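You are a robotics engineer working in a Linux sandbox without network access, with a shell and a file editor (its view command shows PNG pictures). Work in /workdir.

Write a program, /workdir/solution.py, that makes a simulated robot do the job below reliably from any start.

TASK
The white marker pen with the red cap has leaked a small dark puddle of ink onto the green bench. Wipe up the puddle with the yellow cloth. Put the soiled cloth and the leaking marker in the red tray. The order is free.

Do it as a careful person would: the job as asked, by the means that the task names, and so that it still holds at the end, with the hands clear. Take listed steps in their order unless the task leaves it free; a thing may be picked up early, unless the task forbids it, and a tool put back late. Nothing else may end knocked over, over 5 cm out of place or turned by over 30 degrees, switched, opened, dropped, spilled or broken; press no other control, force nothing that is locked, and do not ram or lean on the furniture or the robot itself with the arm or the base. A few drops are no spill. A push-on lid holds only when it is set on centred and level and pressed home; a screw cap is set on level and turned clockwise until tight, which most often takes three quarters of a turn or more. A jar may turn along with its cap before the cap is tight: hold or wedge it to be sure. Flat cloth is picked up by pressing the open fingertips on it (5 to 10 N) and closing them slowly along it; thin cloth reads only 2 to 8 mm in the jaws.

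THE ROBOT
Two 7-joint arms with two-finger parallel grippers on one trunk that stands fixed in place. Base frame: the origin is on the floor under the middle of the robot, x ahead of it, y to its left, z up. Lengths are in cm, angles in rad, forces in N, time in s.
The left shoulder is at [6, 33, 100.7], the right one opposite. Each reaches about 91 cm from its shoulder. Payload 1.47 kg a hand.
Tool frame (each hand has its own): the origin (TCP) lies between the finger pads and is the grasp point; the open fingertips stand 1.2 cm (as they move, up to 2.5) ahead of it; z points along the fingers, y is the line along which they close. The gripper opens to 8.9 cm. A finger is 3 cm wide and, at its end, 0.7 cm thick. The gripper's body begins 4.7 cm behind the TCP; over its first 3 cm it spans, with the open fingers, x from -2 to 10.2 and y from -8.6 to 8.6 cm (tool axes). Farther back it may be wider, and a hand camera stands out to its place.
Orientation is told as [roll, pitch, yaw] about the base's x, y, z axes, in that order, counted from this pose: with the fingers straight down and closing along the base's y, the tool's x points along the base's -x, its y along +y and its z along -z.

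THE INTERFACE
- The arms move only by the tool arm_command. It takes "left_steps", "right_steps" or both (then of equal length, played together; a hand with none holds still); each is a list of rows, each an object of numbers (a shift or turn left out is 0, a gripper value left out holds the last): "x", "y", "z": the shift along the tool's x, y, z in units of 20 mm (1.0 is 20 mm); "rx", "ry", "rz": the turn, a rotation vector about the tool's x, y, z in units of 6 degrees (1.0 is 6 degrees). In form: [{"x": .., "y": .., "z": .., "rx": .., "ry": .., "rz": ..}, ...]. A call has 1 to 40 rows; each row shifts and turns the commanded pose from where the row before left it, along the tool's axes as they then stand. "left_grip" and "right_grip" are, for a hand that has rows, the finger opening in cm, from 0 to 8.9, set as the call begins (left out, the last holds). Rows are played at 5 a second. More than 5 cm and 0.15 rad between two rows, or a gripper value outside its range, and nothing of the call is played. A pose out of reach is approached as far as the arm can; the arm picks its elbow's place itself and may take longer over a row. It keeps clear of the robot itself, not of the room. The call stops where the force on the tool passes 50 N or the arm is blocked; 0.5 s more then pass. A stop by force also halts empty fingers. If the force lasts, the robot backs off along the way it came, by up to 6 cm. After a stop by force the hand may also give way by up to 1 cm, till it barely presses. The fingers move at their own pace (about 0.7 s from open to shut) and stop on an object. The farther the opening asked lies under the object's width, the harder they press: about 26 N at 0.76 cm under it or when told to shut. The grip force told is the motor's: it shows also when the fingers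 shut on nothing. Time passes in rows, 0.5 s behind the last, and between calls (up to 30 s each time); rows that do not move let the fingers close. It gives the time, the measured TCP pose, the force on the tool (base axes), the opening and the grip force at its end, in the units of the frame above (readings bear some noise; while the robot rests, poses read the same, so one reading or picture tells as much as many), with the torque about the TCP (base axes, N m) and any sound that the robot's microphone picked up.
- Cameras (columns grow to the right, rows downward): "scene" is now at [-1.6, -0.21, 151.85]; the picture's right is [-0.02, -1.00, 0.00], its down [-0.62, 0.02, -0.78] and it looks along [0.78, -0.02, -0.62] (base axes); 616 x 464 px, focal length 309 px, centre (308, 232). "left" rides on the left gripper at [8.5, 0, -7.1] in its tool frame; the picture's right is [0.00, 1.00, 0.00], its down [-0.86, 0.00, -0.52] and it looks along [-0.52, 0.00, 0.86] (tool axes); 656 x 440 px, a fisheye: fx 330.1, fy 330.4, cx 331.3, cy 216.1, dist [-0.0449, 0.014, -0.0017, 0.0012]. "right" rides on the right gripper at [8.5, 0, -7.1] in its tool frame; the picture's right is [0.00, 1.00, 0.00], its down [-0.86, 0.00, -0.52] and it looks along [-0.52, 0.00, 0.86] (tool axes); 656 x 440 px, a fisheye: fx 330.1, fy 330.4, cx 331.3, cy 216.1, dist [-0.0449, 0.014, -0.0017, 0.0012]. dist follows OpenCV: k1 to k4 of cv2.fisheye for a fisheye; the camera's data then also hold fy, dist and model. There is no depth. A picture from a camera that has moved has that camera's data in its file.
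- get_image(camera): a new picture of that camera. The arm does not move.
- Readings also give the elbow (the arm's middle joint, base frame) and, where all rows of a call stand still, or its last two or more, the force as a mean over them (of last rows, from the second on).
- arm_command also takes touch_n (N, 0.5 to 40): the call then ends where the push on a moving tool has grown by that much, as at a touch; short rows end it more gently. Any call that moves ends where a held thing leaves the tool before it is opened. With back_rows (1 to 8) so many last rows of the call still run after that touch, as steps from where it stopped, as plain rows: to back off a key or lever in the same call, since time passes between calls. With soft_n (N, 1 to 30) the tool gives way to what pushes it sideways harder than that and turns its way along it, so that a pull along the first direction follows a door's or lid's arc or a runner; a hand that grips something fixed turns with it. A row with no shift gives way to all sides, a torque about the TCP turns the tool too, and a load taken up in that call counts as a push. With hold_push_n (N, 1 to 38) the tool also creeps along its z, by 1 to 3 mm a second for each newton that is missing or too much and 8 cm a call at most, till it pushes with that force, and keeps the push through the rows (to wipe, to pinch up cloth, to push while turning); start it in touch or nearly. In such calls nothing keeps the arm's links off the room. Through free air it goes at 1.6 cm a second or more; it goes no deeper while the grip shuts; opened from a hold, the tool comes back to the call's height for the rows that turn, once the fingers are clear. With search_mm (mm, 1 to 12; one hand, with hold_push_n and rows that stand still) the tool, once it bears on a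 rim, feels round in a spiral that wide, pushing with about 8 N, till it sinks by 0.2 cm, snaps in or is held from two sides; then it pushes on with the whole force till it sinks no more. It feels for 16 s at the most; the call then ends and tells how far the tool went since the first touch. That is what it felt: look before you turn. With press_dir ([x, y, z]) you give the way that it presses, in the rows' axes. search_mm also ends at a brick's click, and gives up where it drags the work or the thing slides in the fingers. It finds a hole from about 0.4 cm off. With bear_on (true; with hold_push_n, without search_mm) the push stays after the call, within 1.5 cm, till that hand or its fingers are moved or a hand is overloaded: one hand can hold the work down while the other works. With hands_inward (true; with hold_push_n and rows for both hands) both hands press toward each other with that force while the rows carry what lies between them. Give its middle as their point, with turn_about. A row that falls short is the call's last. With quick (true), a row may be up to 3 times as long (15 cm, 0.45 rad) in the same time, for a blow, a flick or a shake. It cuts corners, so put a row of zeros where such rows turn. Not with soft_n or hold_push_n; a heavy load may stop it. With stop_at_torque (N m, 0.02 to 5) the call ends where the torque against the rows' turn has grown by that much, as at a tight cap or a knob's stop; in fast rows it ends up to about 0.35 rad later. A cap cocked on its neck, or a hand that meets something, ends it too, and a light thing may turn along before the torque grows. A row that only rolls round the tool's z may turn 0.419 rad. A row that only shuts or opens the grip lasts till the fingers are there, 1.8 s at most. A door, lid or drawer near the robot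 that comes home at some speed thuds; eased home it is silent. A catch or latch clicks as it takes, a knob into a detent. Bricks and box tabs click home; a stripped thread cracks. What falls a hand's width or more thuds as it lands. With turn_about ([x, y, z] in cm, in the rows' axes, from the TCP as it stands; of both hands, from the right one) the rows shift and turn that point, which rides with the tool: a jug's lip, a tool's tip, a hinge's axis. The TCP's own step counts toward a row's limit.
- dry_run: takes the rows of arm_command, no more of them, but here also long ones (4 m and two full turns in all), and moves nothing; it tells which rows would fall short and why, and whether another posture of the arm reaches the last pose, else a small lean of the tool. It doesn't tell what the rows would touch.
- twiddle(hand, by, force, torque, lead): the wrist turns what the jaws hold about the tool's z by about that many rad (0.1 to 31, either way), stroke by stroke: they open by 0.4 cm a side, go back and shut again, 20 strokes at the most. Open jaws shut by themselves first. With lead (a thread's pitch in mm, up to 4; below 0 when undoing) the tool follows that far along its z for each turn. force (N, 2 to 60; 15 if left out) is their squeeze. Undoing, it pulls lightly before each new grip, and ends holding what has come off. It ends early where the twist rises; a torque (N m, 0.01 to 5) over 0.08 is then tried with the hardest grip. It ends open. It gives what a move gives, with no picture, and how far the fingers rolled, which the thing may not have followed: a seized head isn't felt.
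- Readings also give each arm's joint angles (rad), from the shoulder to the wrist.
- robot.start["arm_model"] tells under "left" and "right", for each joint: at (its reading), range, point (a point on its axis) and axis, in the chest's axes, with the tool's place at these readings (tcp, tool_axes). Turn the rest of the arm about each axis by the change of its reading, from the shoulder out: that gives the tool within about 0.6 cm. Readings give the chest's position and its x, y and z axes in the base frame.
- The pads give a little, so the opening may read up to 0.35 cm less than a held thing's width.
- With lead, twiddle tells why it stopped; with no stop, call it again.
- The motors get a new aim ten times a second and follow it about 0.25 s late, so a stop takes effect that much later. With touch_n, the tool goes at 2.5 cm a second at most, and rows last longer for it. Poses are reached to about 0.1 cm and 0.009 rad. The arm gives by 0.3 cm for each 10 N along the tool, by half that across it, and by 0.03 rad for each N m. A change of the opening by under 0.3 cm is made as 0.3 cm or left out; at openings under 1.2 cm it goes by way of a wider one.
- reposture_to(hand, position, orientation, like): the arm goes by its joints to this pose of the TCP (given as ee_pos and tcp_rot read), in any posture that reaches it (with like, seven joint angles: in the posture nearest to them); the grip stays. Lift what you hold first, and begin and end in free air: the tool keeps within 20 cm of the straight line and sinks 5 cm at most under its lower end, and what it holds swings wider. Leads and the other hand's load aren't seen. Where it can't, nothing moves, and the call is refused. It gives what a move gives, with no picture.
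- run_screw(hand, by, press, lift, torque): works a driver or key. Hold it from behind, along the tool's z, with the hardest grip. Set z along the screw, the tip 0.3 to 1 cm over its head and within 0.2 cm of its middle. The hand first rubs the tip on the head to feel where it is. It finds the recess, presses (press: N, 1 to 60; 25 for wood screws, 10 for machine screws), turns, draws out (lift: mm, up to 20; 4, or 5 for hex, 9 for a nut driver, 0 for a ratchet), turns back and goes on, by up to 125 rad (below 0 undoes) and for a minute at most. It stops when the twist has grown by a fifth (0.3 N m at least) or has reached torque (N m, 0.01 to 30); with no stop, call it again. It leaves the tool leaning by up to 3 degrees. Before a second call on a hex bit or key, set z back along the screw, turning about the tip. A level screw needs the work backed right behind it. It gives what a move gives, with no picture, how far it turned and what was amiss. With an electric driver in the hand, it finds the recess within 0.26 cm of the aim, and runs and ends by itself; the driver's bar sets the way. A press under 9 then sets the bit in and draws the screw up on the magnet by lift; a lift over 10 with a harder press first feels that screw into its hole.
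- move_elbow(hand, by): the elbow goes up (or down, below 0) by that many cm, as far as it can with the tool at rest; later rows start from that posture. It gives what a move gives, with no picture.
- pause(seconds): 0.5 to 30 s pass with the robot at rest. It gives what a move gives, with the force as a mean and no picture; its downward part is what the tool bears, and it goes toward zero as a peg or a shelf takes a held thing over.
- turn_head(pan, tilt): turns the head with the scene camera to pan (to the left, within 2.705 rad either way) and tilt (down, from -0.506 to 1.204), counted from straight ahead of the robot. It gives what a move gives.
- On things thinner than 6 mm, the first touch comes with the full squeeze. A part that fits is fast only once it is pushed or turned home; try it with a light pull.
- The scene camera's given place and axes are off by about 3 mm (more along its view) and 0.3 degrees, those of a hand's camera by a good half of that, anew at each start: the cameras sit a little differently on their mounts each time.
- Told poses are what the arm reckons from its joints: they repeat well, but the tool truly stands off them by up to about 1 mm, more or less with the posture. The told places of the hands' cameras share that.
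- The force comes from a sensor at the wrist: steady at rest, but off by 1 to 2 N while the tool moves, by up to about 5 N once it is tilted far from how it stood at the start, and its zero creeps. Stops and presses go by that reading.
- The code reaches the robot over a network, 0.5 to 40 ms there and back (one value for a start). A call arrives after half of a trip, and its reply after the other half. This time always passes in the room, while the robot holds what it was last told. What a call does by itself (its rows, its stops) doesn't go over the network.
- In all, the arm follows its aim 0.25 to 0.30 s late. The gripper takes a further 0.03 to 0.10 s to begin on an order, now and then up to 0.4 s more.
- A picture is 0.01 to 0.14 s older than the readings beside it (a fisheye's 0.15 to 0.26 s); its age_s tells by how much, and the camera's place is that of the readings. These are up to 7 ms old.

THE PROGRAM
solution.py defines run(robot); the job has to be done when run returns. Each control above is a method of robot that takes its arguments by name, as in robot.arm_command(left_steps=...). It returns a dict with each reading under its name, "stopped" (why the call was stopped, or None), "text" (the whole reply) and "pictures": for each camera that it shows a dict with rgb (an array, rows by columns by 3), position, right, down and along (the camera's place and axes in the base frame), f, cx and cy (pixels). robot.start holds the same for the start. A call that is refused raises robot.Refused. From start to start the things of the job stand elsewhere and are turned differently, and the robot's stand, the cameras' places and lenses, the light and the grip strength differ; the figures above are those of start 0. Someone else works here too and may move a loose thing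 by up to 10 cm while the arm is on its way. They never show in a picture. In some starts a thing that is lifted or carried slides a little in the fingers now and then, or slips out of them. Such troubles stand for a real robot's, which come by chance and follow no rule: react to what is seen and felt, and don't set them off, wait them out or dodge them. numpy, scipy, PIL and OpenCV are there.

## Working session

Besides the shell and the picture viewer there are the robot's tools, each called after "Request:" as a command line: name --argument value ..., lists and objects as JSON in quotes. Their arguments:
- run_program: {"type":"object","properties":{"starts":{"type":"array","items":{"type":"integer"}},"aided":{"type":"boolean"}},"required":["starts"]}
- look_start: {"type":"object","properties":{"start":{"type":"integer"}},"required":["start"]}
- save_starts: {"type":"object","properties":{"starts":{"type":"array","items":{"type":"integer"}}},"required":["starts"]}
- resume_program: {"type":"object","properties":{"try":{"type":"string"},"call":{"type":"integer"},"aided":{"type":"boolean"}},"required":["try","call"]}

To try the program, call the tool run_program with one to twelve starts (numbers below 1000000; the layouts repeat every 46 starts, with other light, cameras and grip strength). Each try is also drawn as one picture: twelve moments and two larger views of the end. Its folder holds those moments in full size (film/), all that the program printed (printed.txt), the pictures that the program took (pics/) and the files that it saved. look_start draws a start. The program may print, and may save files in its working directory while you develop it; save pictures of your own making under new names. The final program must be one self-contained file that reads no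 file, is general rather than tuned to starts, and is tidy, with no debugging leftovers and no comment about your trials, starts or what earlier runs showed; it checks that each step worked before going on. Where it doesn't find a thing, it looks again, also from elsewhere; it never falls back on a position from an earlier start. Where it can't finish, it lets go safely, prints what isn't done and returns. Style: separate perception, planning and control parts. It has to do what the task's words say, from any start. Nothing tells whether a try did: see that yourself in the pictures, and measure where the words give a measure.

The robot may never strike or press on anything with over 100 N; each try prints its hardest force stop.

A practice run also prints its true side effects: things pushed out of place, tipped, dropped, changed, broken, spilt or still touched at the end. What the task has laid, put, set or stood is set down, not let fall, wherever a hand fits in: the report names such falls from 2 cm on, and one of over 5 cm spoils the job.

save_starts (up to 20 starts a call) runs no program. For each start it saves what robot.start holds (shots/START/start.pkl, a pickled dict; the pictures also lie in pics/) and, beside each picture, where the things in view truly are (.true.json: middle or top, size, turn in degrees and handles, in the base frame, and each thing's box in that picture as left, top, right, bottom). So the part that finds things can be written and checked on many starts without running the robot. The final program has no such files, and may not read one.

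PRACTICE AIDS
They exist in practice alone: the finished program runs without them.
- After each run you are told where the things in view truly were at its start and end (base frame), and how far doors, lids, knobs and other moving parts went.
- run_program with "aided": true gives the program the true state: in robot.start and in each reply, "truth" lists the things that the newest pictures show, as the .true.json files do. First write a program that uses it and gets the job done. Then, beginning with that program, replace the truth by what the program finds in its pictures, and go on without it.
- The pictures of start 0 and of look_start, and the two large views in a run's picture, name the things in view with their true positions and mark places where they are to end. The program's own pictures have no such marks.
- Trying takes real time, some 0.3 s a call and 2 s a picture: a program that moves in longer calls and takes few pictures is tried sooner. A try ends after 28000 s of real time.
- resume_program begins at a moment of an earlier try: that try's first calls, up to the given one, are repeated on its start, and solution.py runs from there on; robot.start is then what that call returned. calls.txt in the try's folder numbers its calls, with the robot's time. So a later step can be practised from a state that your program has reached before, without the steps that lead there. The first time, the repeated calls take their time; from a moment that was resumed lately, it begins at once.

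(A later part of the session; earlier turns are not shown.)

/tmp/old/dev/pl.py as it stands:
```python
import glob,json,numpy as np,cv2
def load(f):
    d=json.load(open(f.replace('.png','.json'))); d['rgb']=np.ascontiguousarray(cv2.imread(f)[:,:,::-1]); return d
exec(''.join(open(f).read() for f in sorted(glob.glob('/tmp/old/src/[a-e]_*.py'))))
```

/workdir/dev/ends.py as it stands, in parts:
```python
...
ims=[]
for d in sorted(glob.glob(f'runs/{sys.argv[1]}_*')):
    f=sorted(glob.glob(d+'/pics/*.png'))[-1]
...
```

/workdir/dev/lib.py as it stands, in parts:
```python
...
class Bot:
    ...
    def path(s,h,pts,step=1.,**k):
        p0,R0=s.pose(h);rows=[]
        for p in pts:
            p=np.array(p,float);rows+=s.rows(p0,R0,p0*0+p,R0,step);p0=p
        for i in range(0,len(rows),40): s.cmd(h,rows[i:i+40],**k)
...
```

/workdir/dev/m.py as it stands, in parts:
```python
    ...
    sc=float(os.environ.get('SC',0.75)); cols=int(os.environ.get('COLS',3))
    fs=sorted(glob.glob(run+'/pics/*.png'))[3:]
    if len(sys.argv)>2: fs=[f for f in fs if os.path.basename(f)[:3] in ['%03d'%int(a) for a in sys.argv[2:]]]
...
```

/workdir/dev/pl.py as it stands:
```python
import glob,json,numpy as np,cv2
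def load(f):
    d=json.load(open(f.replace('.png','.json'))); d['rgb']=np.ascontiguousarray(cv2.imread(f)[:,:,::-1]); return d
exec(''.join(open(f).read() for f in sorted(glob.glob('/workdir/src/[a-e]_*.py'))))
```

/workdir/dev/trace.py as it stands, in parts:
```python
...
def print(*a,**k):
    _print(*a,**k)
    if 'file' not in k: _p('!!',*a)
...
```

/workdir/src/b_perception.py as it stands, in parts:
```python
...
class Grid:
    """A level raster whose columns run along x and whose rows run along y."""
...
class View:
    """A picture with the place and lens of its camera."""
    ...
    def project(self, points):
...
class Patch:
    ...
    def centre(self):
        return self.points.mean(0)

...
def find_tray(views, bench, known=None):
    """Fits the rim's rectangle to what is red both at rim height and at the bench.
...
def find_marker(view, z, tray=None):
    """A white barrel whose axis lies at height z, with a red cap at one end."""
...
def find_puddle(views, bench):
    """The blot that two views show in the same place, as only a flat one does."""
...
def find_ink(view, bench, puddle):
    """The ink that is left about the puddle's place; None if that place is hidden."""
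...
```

```bash
cd /workdir; cat > dev/verify.py <<'E'
import sys; sys.path.insert(0,'dev')
from pl import *
ends,inks=[],[]
for d in sorted(glob.glob(f'runs/{sys.argv[1]}_*')):
    fs=sorted(glob.glob(d+'/pics/*.png')); pics=[load(f) for f in fs]; views=[View(p) for p in pics]
    pud=next(p for p in (find_puddle(views[:n],76.0) for n in range(4,len(views))) if p)
    g=Grid(pud.centre,6.0,0.08)
    def close(v):
        c,r=v.project(np.dstack([g.xy,np.full(g.shape,76.0)])); return cv2.remap(np.ascontiguousarray(v.camera['rgb']),c,r,cv2.INTER_CUBIC)[:,:,::-1].copy()
    hand=[(f,v) for f,v in zip(fs,views) if 'scene' not in f]
    res=[(f,v,find_ink(v,76.0,pud)) for f,v in hand]
    seen=[(f,v,i.area) for f,v,i in res if i is not None]
    before=max(seen[:6],key=lambda t:-abs(t[2]-11)); after=seen[-1]
    a,b=close(before[1]),close(after[1])
    cv2.putText(a,d[14:]+' before',(3,14),0,.45,(0,255,255),1); cv2.putText(b,'after',(3,14),0,.45,(0,255,255),1)
    inks.append(np.hstack([a,b])[:150,:300])
    print(d,'ink cm2 before %.1f after %.3f'%(before[2],after[2]),after[0][-13:],'of',fs[-1][-13:])
    im=cv2.imread(fs[-1]); c=np.zeros((440,656,3),np.uint8); c[:min(440,im.shape[0]),:im.shape[1]]=im[:440]
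    c=cv2.resize(c[0:400,128:528],(300,300),interpolation=cv2.INTER_AREA); cv2.putText(c,d[9:],(5,18),0,.55,(0,255,255),2); ends.append(c)
def sheet(ims):
    while len(ims)%4: ims.append(ims[0]*0)
    return np.vstack([np.hstack(ims[i:i+4]) for i in range(0,len(ims),4)])
cv2.imwrite('v/m.png',np.vstack([sheet(ends),sheet(inks)]))
E
python3 dev/verify.py 046
```

```text
runs/046_start34 ink cm2 before 11.4 after 0.000 083_right.png of 096_right.png
runs/046_start35 ink cm2 before 10.5 after 0.000 097_right.png of 097_right.png
runs/046_start36 ink cm2 before 11.2 after 0.000 084_right.png of 097_right.png
runs/046_start37 ink cm2 before 11.2 after 1.011 120_right.png of 120_right.png
runs/046_start38 ink cm2 before 11.1 after 0.000 083_right.png of 096_right.png
runs/046_start39 ink cm2 before 11.1 after 0.000 085_right.png of 098_right.png
runs/046_start40 ink cm2 before 11.1 after 0.000 083_right.png of 096_right.png
runs/046_start41 ink cm2 before 11.5 after 0.000 084_right.png of 097_right.png
runs/046_start42 ink cm2 before 10.6 after 0.000 128_right.png of 128_right.png
runs/046_start43 ink cm2 before 11.0 after 0.000 084_right.png of 097_right.png
runs/046_start44 ink cm2 before 11.1 after 0.000 096_right.png of 096_right.png
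runs/046_start45 ink cm2 before 11.0 after 0.000 083_right.png of 096_right.png
```

View /workdir/v/m.png

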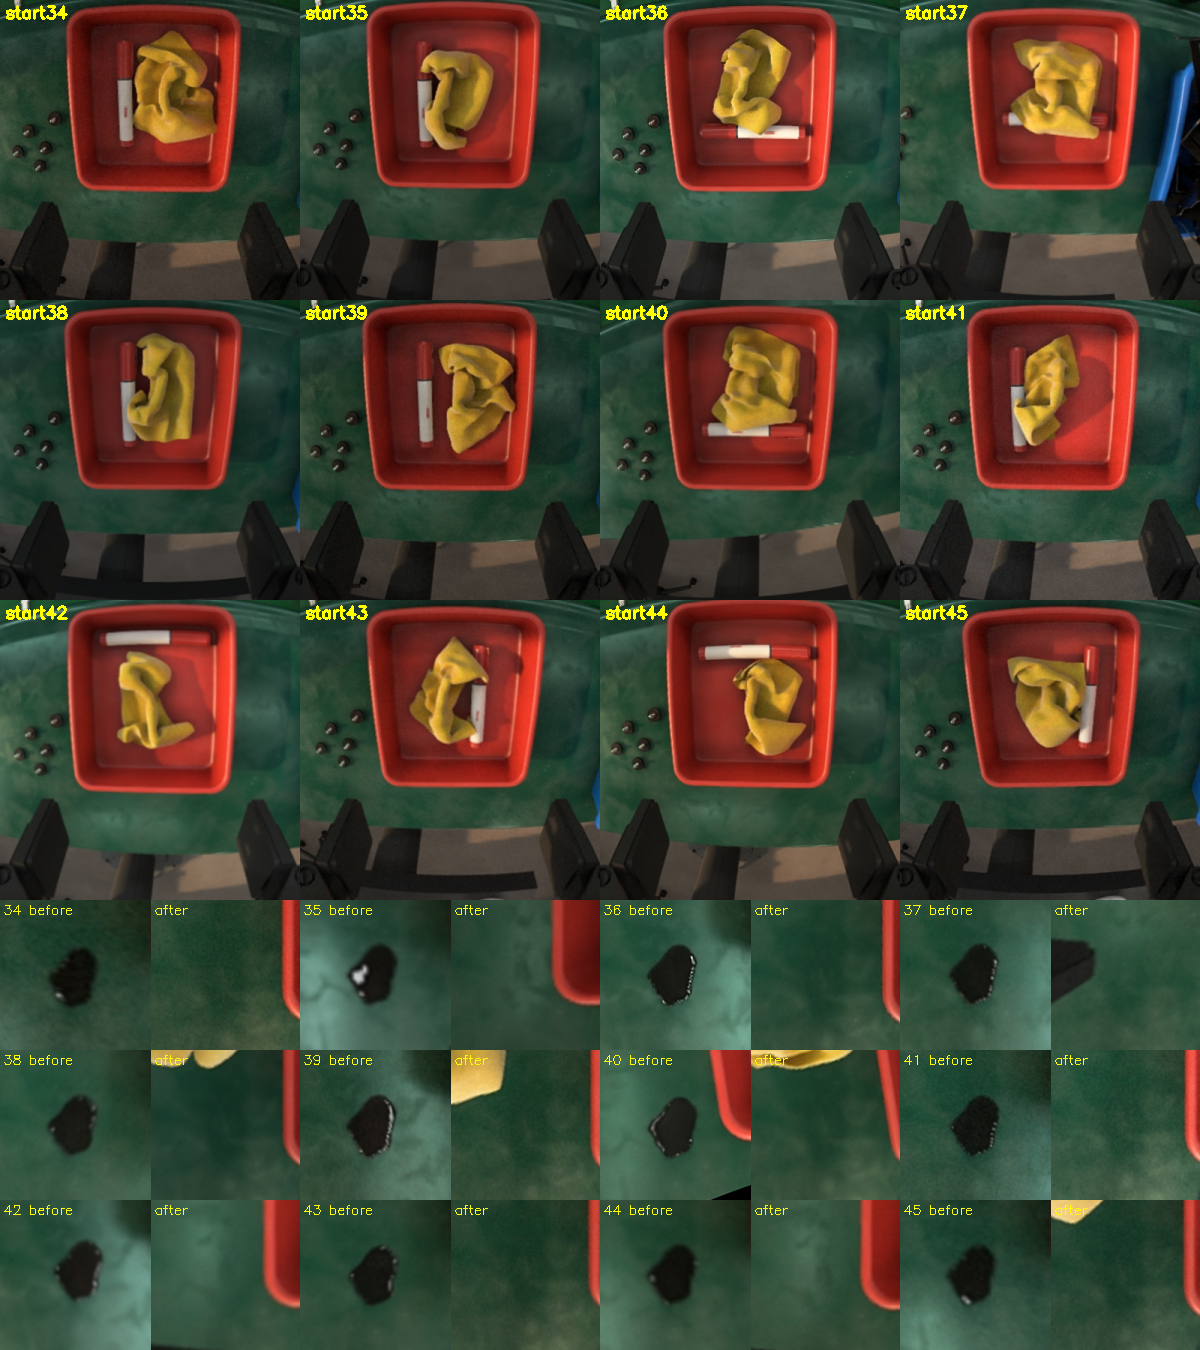

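View /workdir/runs/046_start37/film.png

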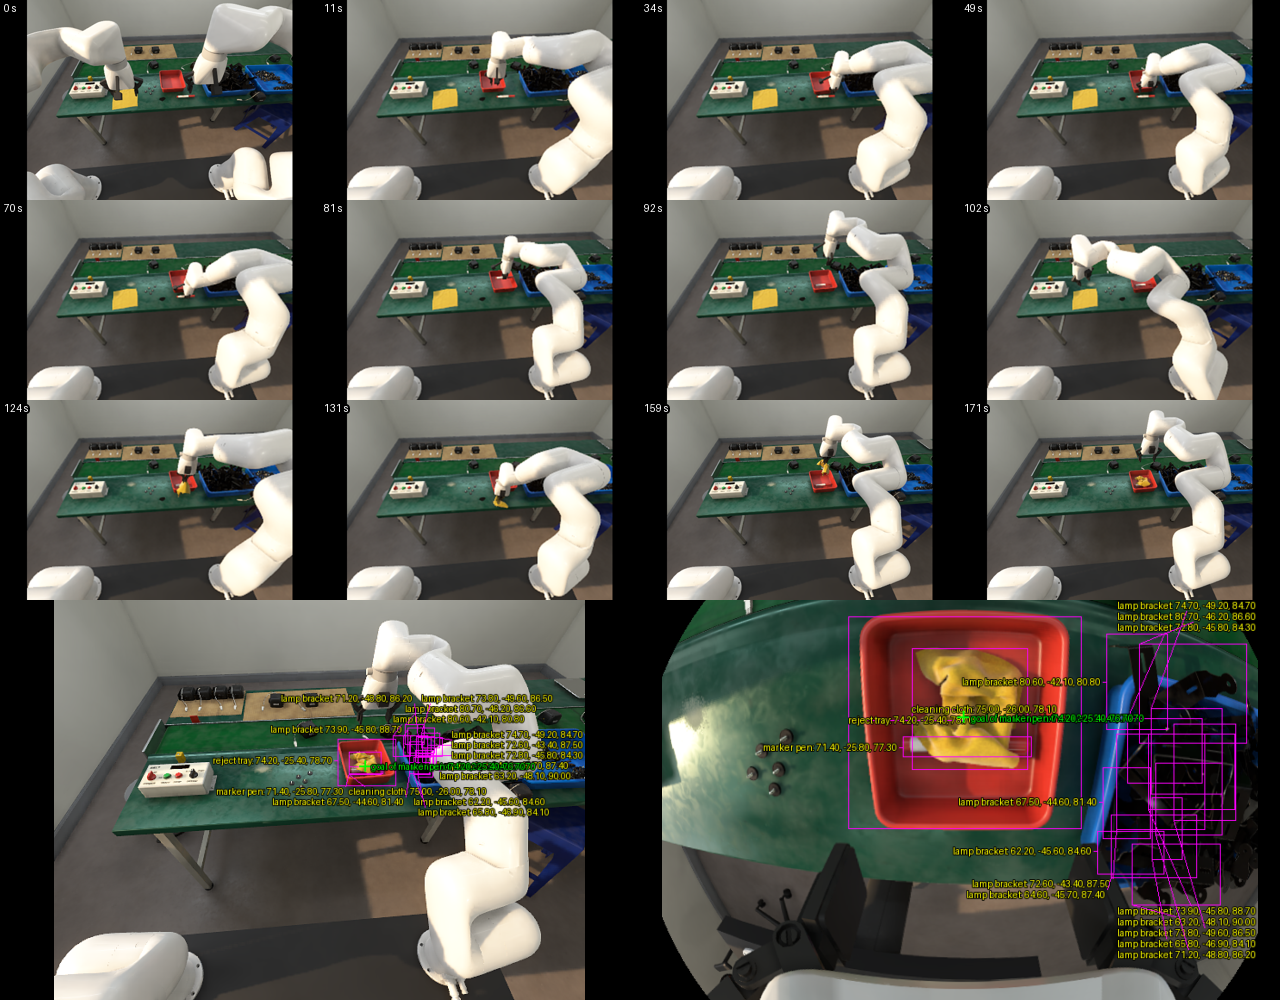

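```bash
cd /workdir; cat > dev/story.py <<'E'
import sys; sys.path.insert(0,'dev')
from pl import *
d=sys.argv[1]; fs=sorted(glob.glob(d+'/pics/*.png')); views=[View(load(f)) for f in fs]
pud=find_puddle(views[:4],76.0); t=None
for f,v in zip(fs,views):
    n=find_tray([v],76.0); t=n or t; m=find_marker(v,76.9,t); i=find_ink(v,76.0,pud)
    print(f[-13:],'tray',n and n.centre.round(1),'marker',m and m.centre.round(1),'ink',i and round(i.area,2))
E
python3 dev/story.py runs/046_start37; echo; python3 dev/story.py runs/046_start42 | head -14; grep -n "" runs/046_start37/calls.txt | sed -n '18,45p' | cut -c1-170
```

```text
/000_left.png tray None marker [ 59.5 -26.1] ink 10.61
000_right.png tray [ 75.2 -16.8] marker [ 59.6 -25.5] ink 10.81
000_scene.png tray [ 75.3 -16.3] marker [ 59.8 -25.2] ink 8.91
005_right.png tray [ 75.4 -16.8] marker [ 59.6 -25.6] ink 11.74
015_right.png tray [ 75.2 -16.6] marker [ 59.5 -25.2] ink 11.23
019_right.png tray None marker [ 59.7 -25.8] ink None
026_right.png tray [ 72.1 -25.6] marker [ 59.5 -25.8] ink None
036_right.png tray [ 74.1 -25.4] marker [ 59.2 -25.6] ink 11.41
039_right.png tray [ 74.5 -25.3] marker [ 59.6 -25.6] ink 11.16
043_right.png tray [ 74.6 -25.4] marker [ 59.7 -25.9] ink None
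050_right.png tray None marker [ 59.9 -26. ] ink None
056_right.png tray [ 74.3 -25.5] marker [ 71.8 -26.2] ink None
057_scene.png tray [ 74.6 -24.8] marker None ink 8.54
066_right.png tray [ 74.7 -25.6] marker [ 71.9 -24.1] ink None
068_right.png tray [ 73.9 -25.9] marker [ 71.6 -24.7] ink 8.02
072_right.png tray None marker None ink 11.51
076_right.png tray [ 72.7 -26.5] marker None ink 12.68
092_right.png tray None marker None ink 11.51
093_scene.png tray [ 74.6 -24.7] marker None ink 8.67
108_right.png tray None marker None ink 0.0
110_right.png tray [ 74.  -25.4] marker None ink 0.0
111_scene.png tray [ 74.6 -24.8] marker [ 72.4 -23.3] ink 0.0
120_right.png tray [ 74.2 -25.4] marker None ink 1.01

/000_left.png tray [ 79.7 -11.8] marker [ 61.  -23.4] ink 9.96
000_right.png tray [ 80.2 -12.2] marker [ 61.4 -23.8] ink 9.92
000_scene.png tray [ 79.8 -11.4] marker [ 61.5 -23.4] ink 9.19
005_right.png tray [ 81.1 -11.9] marker [ 61.6 -23.7] ink 11.51
015_right.png tray [ 80.4 -12.4] marker [ 61.2 -24. ] ink 10.64
019_right.png tray None marker [ 61.1 -24. ] ink 9.36
029_right.png tray None marker [ 63.6 -28.4] ink 11.62
033_right.png tray None marker [ 63.7 -28.3] ink None
040_right.png tray None marker [ 63.9 -28.5] ink None
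050_right.png tray None marker [ 63.7 -26.1] ink 11.02
053_right.png tray None marker [ 63.8 -26. ] ink 9.75
060_right.png tray None marker [ 63.8 -26.1] ink None
066_right.png tray [ 80.3 -12.2] marker None ink None
067_scene.png tray [ 80.4 -11.6] marker None ink 9.25
18:18 33.8 s arm_command
19:19 36.1 s arm_command
20:20 37.5 s arm_command
21:21 37.5 s get_image
22:22 43.4 s arm_command
23:23 44.7 s arm_command
24:24 47.2 s arm_command
25:25 49.4 s arm_command
26:26 50.3 s arm_command
27:27 52.0 s arm_command
28:28 53.4 s arm_command
29:29 53.4 s get_image
30:30 59.4 s arm_command
31:31 59.4 s get_image
32:32 64.2 s arm_command
33:33 65.1 s arm_command
34:34 65.1 s get_image
35:35 66.8 s arm_command
36:36 70.4 s arm_command
37:37 72.4 s arm_command
38:38 73.4 s arm_command
39:39 74.5 s arm_command
40:40 74.5 s get_image
41:41 75.4 s arm_command
42:42 79.0 s arm_command
43:43 81.1 s arm_command
44:44 81.1 s get_image
45:45 81.1 s get_image
```

Request:
run_program --starts '[2783,2784,2785,2786,2787,2788,2789,2790,2791,2792,2793,2765]'

```text
start 2783: the program ran to its end; ended at 176 s after 97 calls; force stops 0; side effects: none; picture: runs/047_start2783/film.png
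truly, at the start (base frame, cm): cleaning cloth middle [66.8, 24.8, 76.1], its own corners [[56.7, 32.8, 76.1], [58.7, 15.2, 76.1], [76.3, 17.0, 76.1], [74.4, 34.6, 76.1]], 100% lying open; reject tray middle [80.0, -12.0, 78.7], turned 0.0 degrees; marker pen middle [70.2, -24.1, 76.9], turned 2.0 degrees
truly, at the end (base frame, cm): 
done

start 2784: the program ran to its end; ended at 159 s after 79 calls; force stops 0; side effects: none; picture: runs/047_start2784/film.png
truly, at the start (base frame, cm): cleaning cloth middle [66.8, 19.8, 76.1], its own corners [[56.7, 27.8, 76.1], [58.7, 10.2, 76.1], [76.3, 12.0, 76.1], [74.4, 29.6, 76.1]], 100% lying open; reject tray middle [80.0, -17.0, 78.7], turned 0.0 degrees; marker pen middle [61.2, -30.6, 76.9], turned -10.0 degrees; lamp bracket middle [65.4, -49.9, 89.6], turned 83.0 degrees; lamp bracket middle [68.2, -48.1, 90.0], turned 85.0 degrees; lamp bracket middle [67.2, -45.6, 84.6], turned 112.0 degrees; thumb screw middle [69.8, 0.5, 76.8], turned -10.0 degrees; lamp bracket middle [65.5, -48.9, 84.1], turned -45.0 degrees; lamp bracket middle [65.6, -46.2, 83.1], turned -26.0 degrees; lamp bracket middle [69.6, -45.7, 87.4], turned -99.0 degrees; thumb screw middle [72.2, 4.2, 76.8], turned 170.0 degrees
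truly, at the end (base frame, cm): 
done

start 2785: the program ran to its end; ended at 144 s after 78 calls; force stops 0; side effects: none; picture: runs/047_start2785/film.png
truly, at the start (base frame, cm): 
truly, at the end (base frame, cm): 
done

start 2786: the program ran to its end; ended at 141 s after 78 calls; force stops 0; side effects: none; picture: runs/047_start2786/film.png
truly, at the start (base frame, cm): 
truly, at the end (base frame, cm): 
done

start 2787: the program ran to its end; ended at 142 s after 77 calls; force stops 0; side effects: none; picture: runs/047_start2787/film.png
truly, at the start (base frame, cm): 
truly, at the end (base frame, cm): 
done

start 2788: the program ran to its end; ended at 150 s after 79 calls; force stops 0; side effects: none; picture: runs/047_start2788/film.png
truly, at the start (base frame, cm): cleaning cloth middle [61.8, 19.8, 76.1], its own corners [[51.7, 27.8, 76.1], [53.7, 10.2, 76.1], [71.3, 12.0, 76.1], [69.4, 29.6, 76.1]], 100% lying open; reject tray middle [75.0, -17.0, 78.7], turned 0.0 degrees; marker pen middle [64.2, -33.1, 76.9], turned -143.0 degrees; lamp bracket middle [62.2, -45.6, 84.6], turned 112.0 degrees; lamp bracket middle [63.2, -48.1, 90.0], turned 85.0 degrees; lamp bracket middle [60.4, -49.9, 89.6], turned 83.0 degrees; lamp bracket middle [64.6, -45.7, 87.4], turned -99.0 degrees; lamp bracket middle [60.6, -46.2, 83.1], turned -26.0 degrees; lamp bracket middle [60.5, -48.9, 84.1], turned -45.0 degrees; lamp bracket middle [65.8, -46.9, 84.1], turned 6.0 degrees; lamp bracket middle [61.5, -53.4, 86.0], turned -24.0 degrees; lamp bracket middle [60.4, -53.8, 85.3], turned -117.0 degrees; lamp bracket middle [67.5, -44.6, 81.4], turned 176.0 degrees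; lamp bracket middle [63.3, -46.5, 79.9], turned 26.0 degrees; lamp bracket middle [72.6, -43.4, 87.5], turned -123.0 degrees; lamp bracket middle [62.1, -48.1, 77.8], turned -88.0 degrees
truly, at the end (base frame, cm): 
done

start 2789: the program ran to its end; ended at 163 s after 90 calls; force stops 0; side effects: none; picture: runs/047_start2789/film.png
truly, at the start (base frame, cm): cleaning cloth middle [61.8, 19.8, 76.1], its own corners [[51.7, 27.8, 76.1], [53.7, 10.2, 76.1], [71.3, 12.0, 76.1], [69.4, 29.6, 76.1]], 100% lying open; reject tray middle [75.0, -17.0, 78.7], turned 0.0 degrees; marker pen middle [53.4, -26.3, 76.9], turned -92.0 degrees; thumb screw middle [64.8, 0.5, 76.8], turned -10.0 degrees
truly, at the end (base frame, cm): 
stow_marker: the right hand missed the marker
done

start 2790: the program ran to its end; ended at 139 s after 77 calls; force stops 0; side effects: none; picture: runs/047_start2790/film.png
truly, at the start (base frame, cm): 
truly, at the end (base frame, cm): 
done

start 2791: the program ran to its end; ended at 164 s after 89 calls; force stops 0; side effects: none; picture: runs/047_start2791/film.png
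truly, at the start (base frame, cm): 
truly, at the end (base frame, cm): 
stow_marker: the hand met something on its way to the marker
done

start 2792: the program ran to its end; ended at 135 s after 79 calls; force stops 0; side effects: none; picture: runs/047_start2792/film.png
truly, at the start (base frame, cm): 
truly, at the end (base frame, cm): 
truly, parts that move: belt power switch turns from 0 (shut) to 90 (open) degrees: 0 at the start, 0 to 0 on the way, 0 at the end; belt start button slides from 0 (shut) to 4 (open) mm: -0 at the start, -0 to -0 on the way, -0 at the end; belt stop button slides from 0 (shut) to 4 (open) mm: -0 at the start, -0 to -0 on the way, -0 at the end; belt speed dial turns from -45 (shut) to 45 (open) degrees: 0 at the start, 0 to 0 on the way, 0 at the end
done

start 2793: the program ran to its end; ended at 141 s after 78 calls; force stops 0; side effects: none; picture: runs/047_start2793/film.png
truly, at the start (base frame, cm): 
truly, at the end (base frame, cm): 
done

start 2765: the program ran to its end; ended at 143 s after 77 calls; force stops 0; side effects: none; picture: runs/047_start2765/film.png
truly, at the start (base frame, cm): 
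truly, at the end (base frame, cm): 
done
```

```bash
cd /workdir; python3 dev/verify.py '04[57]'; python3 dev/story.py runs/047_start2789 | sed -n 4,9p; python3 dev/story.py runs/047_start2791 | sed -n 4,9p
```

```text
runs/045_start1447 ink cm2 before 10.6 after 0.000 097_right.png of 097_right.png
runs/045_start1448 ink cm2 before 11.0 after 0.000 106_right.png of 118_right.png
runs/047_start2765 ink cm2 before 11.1 after 0.000 096_right.png of 096_right.png
runs/047_start2783 ink cm2 before 10.7 after 0.000 121_right.png of 121_right.png
runs/047_start2784 ink cm2 before 10.8 after 0.000 099_right.png of 099_right.png
runs/047_start2785 ink cm2 before 11.4 after 0.000 100_right.png of 100_right.png
runs/047_start2786 ink cm2 before 11.3 after 0.000 085_right.png of 098_right.png
runs/047_start2787 ink cm2 before 10.9 after 0.000 083_right.png of 096_right.png
runs/047_start2788 ink cm2 before 10.3 after 0.000 087_right.png of 100_right.png
runs/047_start2789 ink cm2 before 11.0 after 0.000 112_right.png of 112_right.png
runs/047_start2790 ink cm2 before 11.2 after 0.000 096_right.png of 096_right.png
runs/047_start2791 ink cm2 before 11.1 after 0.000 100_right.png of 112_right.png
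runs/047_start2792 ink cm2 before 11.3 after 0.000 086_right.png of 099_right.png
runs/047_start2793 ink cm2 before 11.8 after 0.000 099_right.png of 099_right.png
005_right.png tray [ 75.5 -16.5] marker [ 53.8 -25.9] ink 12.08
015_right.png tray [ 74.7 -16.7] marker [ 53.1 -25.9] ink 10.14
019_right.png tray None marker [ 53.6 -26.1] ink None
029_right.png tray [ 75.1 -16.6] marker [ 52.3 -35.6] ink None
031_right.png tray None marker [ 52.2 -35.6] ink None
035_right.png tray None marker [ 52.5 -35.6] ink None
005_right.png tray [ 75.5 -22.3] marker [ 65.3 -40.2] ink 12.4
016_right.png tray [ 75.1 -22. ] marker [ 65.1 -39.9] ink None
020_right.png tray [ 75.1 -21.2] marker [ 64.7 -39.7] ink None
029_right.png tray [ 75.1 -21.5] marker [ 56.9 -34.7] ink 10.75
031_right.png tray None marker [ 56.9 -34.8] ink 12.2
035_right.png tray None marker [ 57.  -34.8] ink None
```

View /workdir/v/m.png

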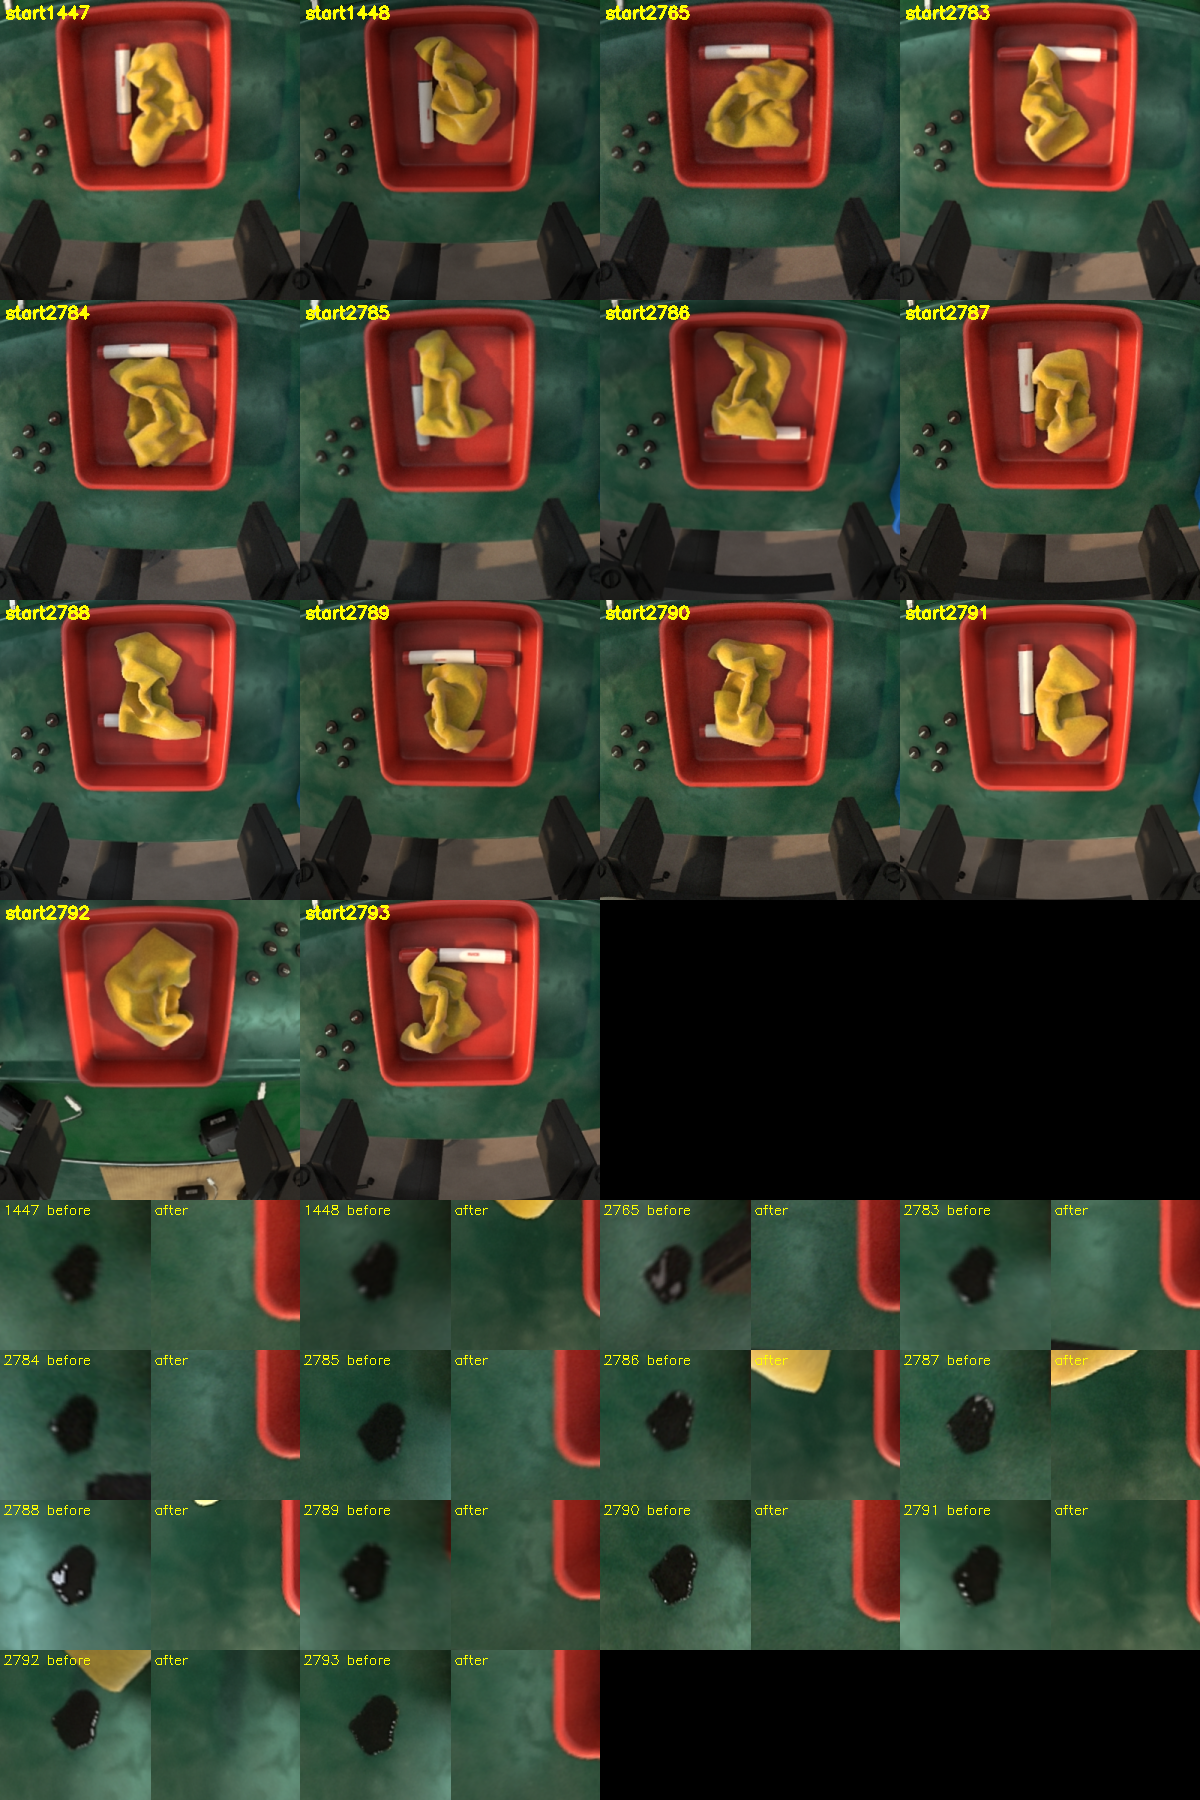

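```bash
cd /workdir; python3 dev/story.py runs/047_start2792 | tail -12; cmp solution.py keep/solution_v5e.py && cmp solution.py runs/046_start34/solution.py && cmp solution.py runs/047_start2792/solution.py && echo same; cat runs/04[567]_*/printed.txt | sort | uniq -c; python3 - <<'E'
import cv2,glob,numpy as np
fs=sorted(glob.glob('runs/047_start2792/pics/*right.png'))
ims=[cv2.imread(f)[:400,128:528] for f in (fs[-3],fs[-1])]
k=[f for f in fs if 40<int(f[-13:-10])<50]
cv2.imwrite('v/m.png',np.hstack([cv2.imread(k[0])[:400,128:528]]+ims)); print(k)
E
```

```text
032_right.png tray [44.6 -6.9] marker [47.  -5.5] ink None
033_scene.png tray [44.9 -6.9] marker [49.8 -7.3] ink 10.39
041_right.png tray [44.8 -7.1] marker [43.7 -6. ] ink None
044_right.png tray [44.6 -7.1] marker [43.9 -6.2] ink 12.02
046_right.png tray [45.4 -7.2] marker [44.4 -6.6] ink 11.73
050_right.png tray None marker None ink None
067_right.png tray None marker None ink 11.34
068_scene.png tray [44.8 -6.8] marker [44.2 -5.9] ink 10.18
086_right.png tray None marker None ink 0.0
089_right.png tray [45.1 -7.2] marker None ink None
090_scene.png tray [45. -7.] marker [44.3 -5.9] ink 0.0
099_right.png tray [44.8 -7. ] marker None ink None
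same
     26 done
      2 stow_marker: the hand met something on its way to the marker
      2 stow_marker: the right hand missed the marker
      1 stow_marker: the tray stood too near the marker
['runs/047_start2792/pics/041_right.png', 'runs/047_start2792/pics/044_right.png', 'runs/047_start2792/pics/046_right.png']
```

View /workdir/v/m.png

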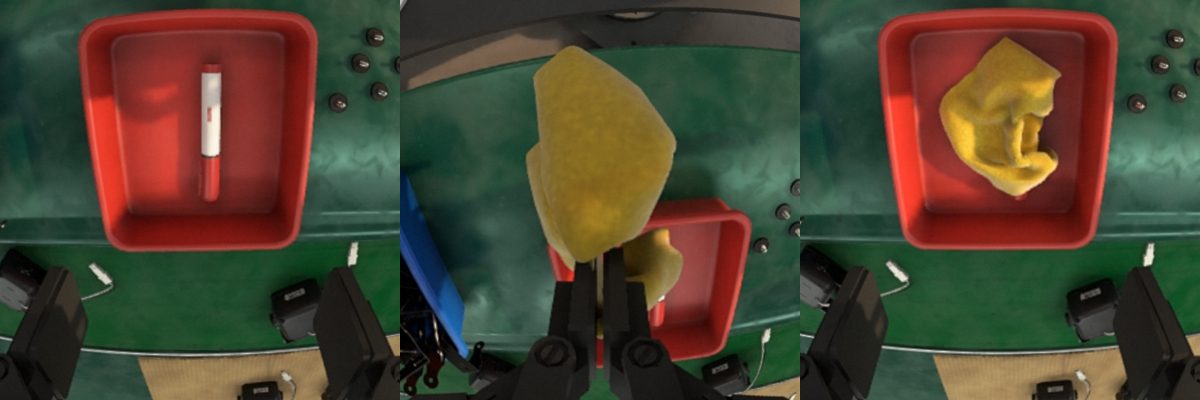

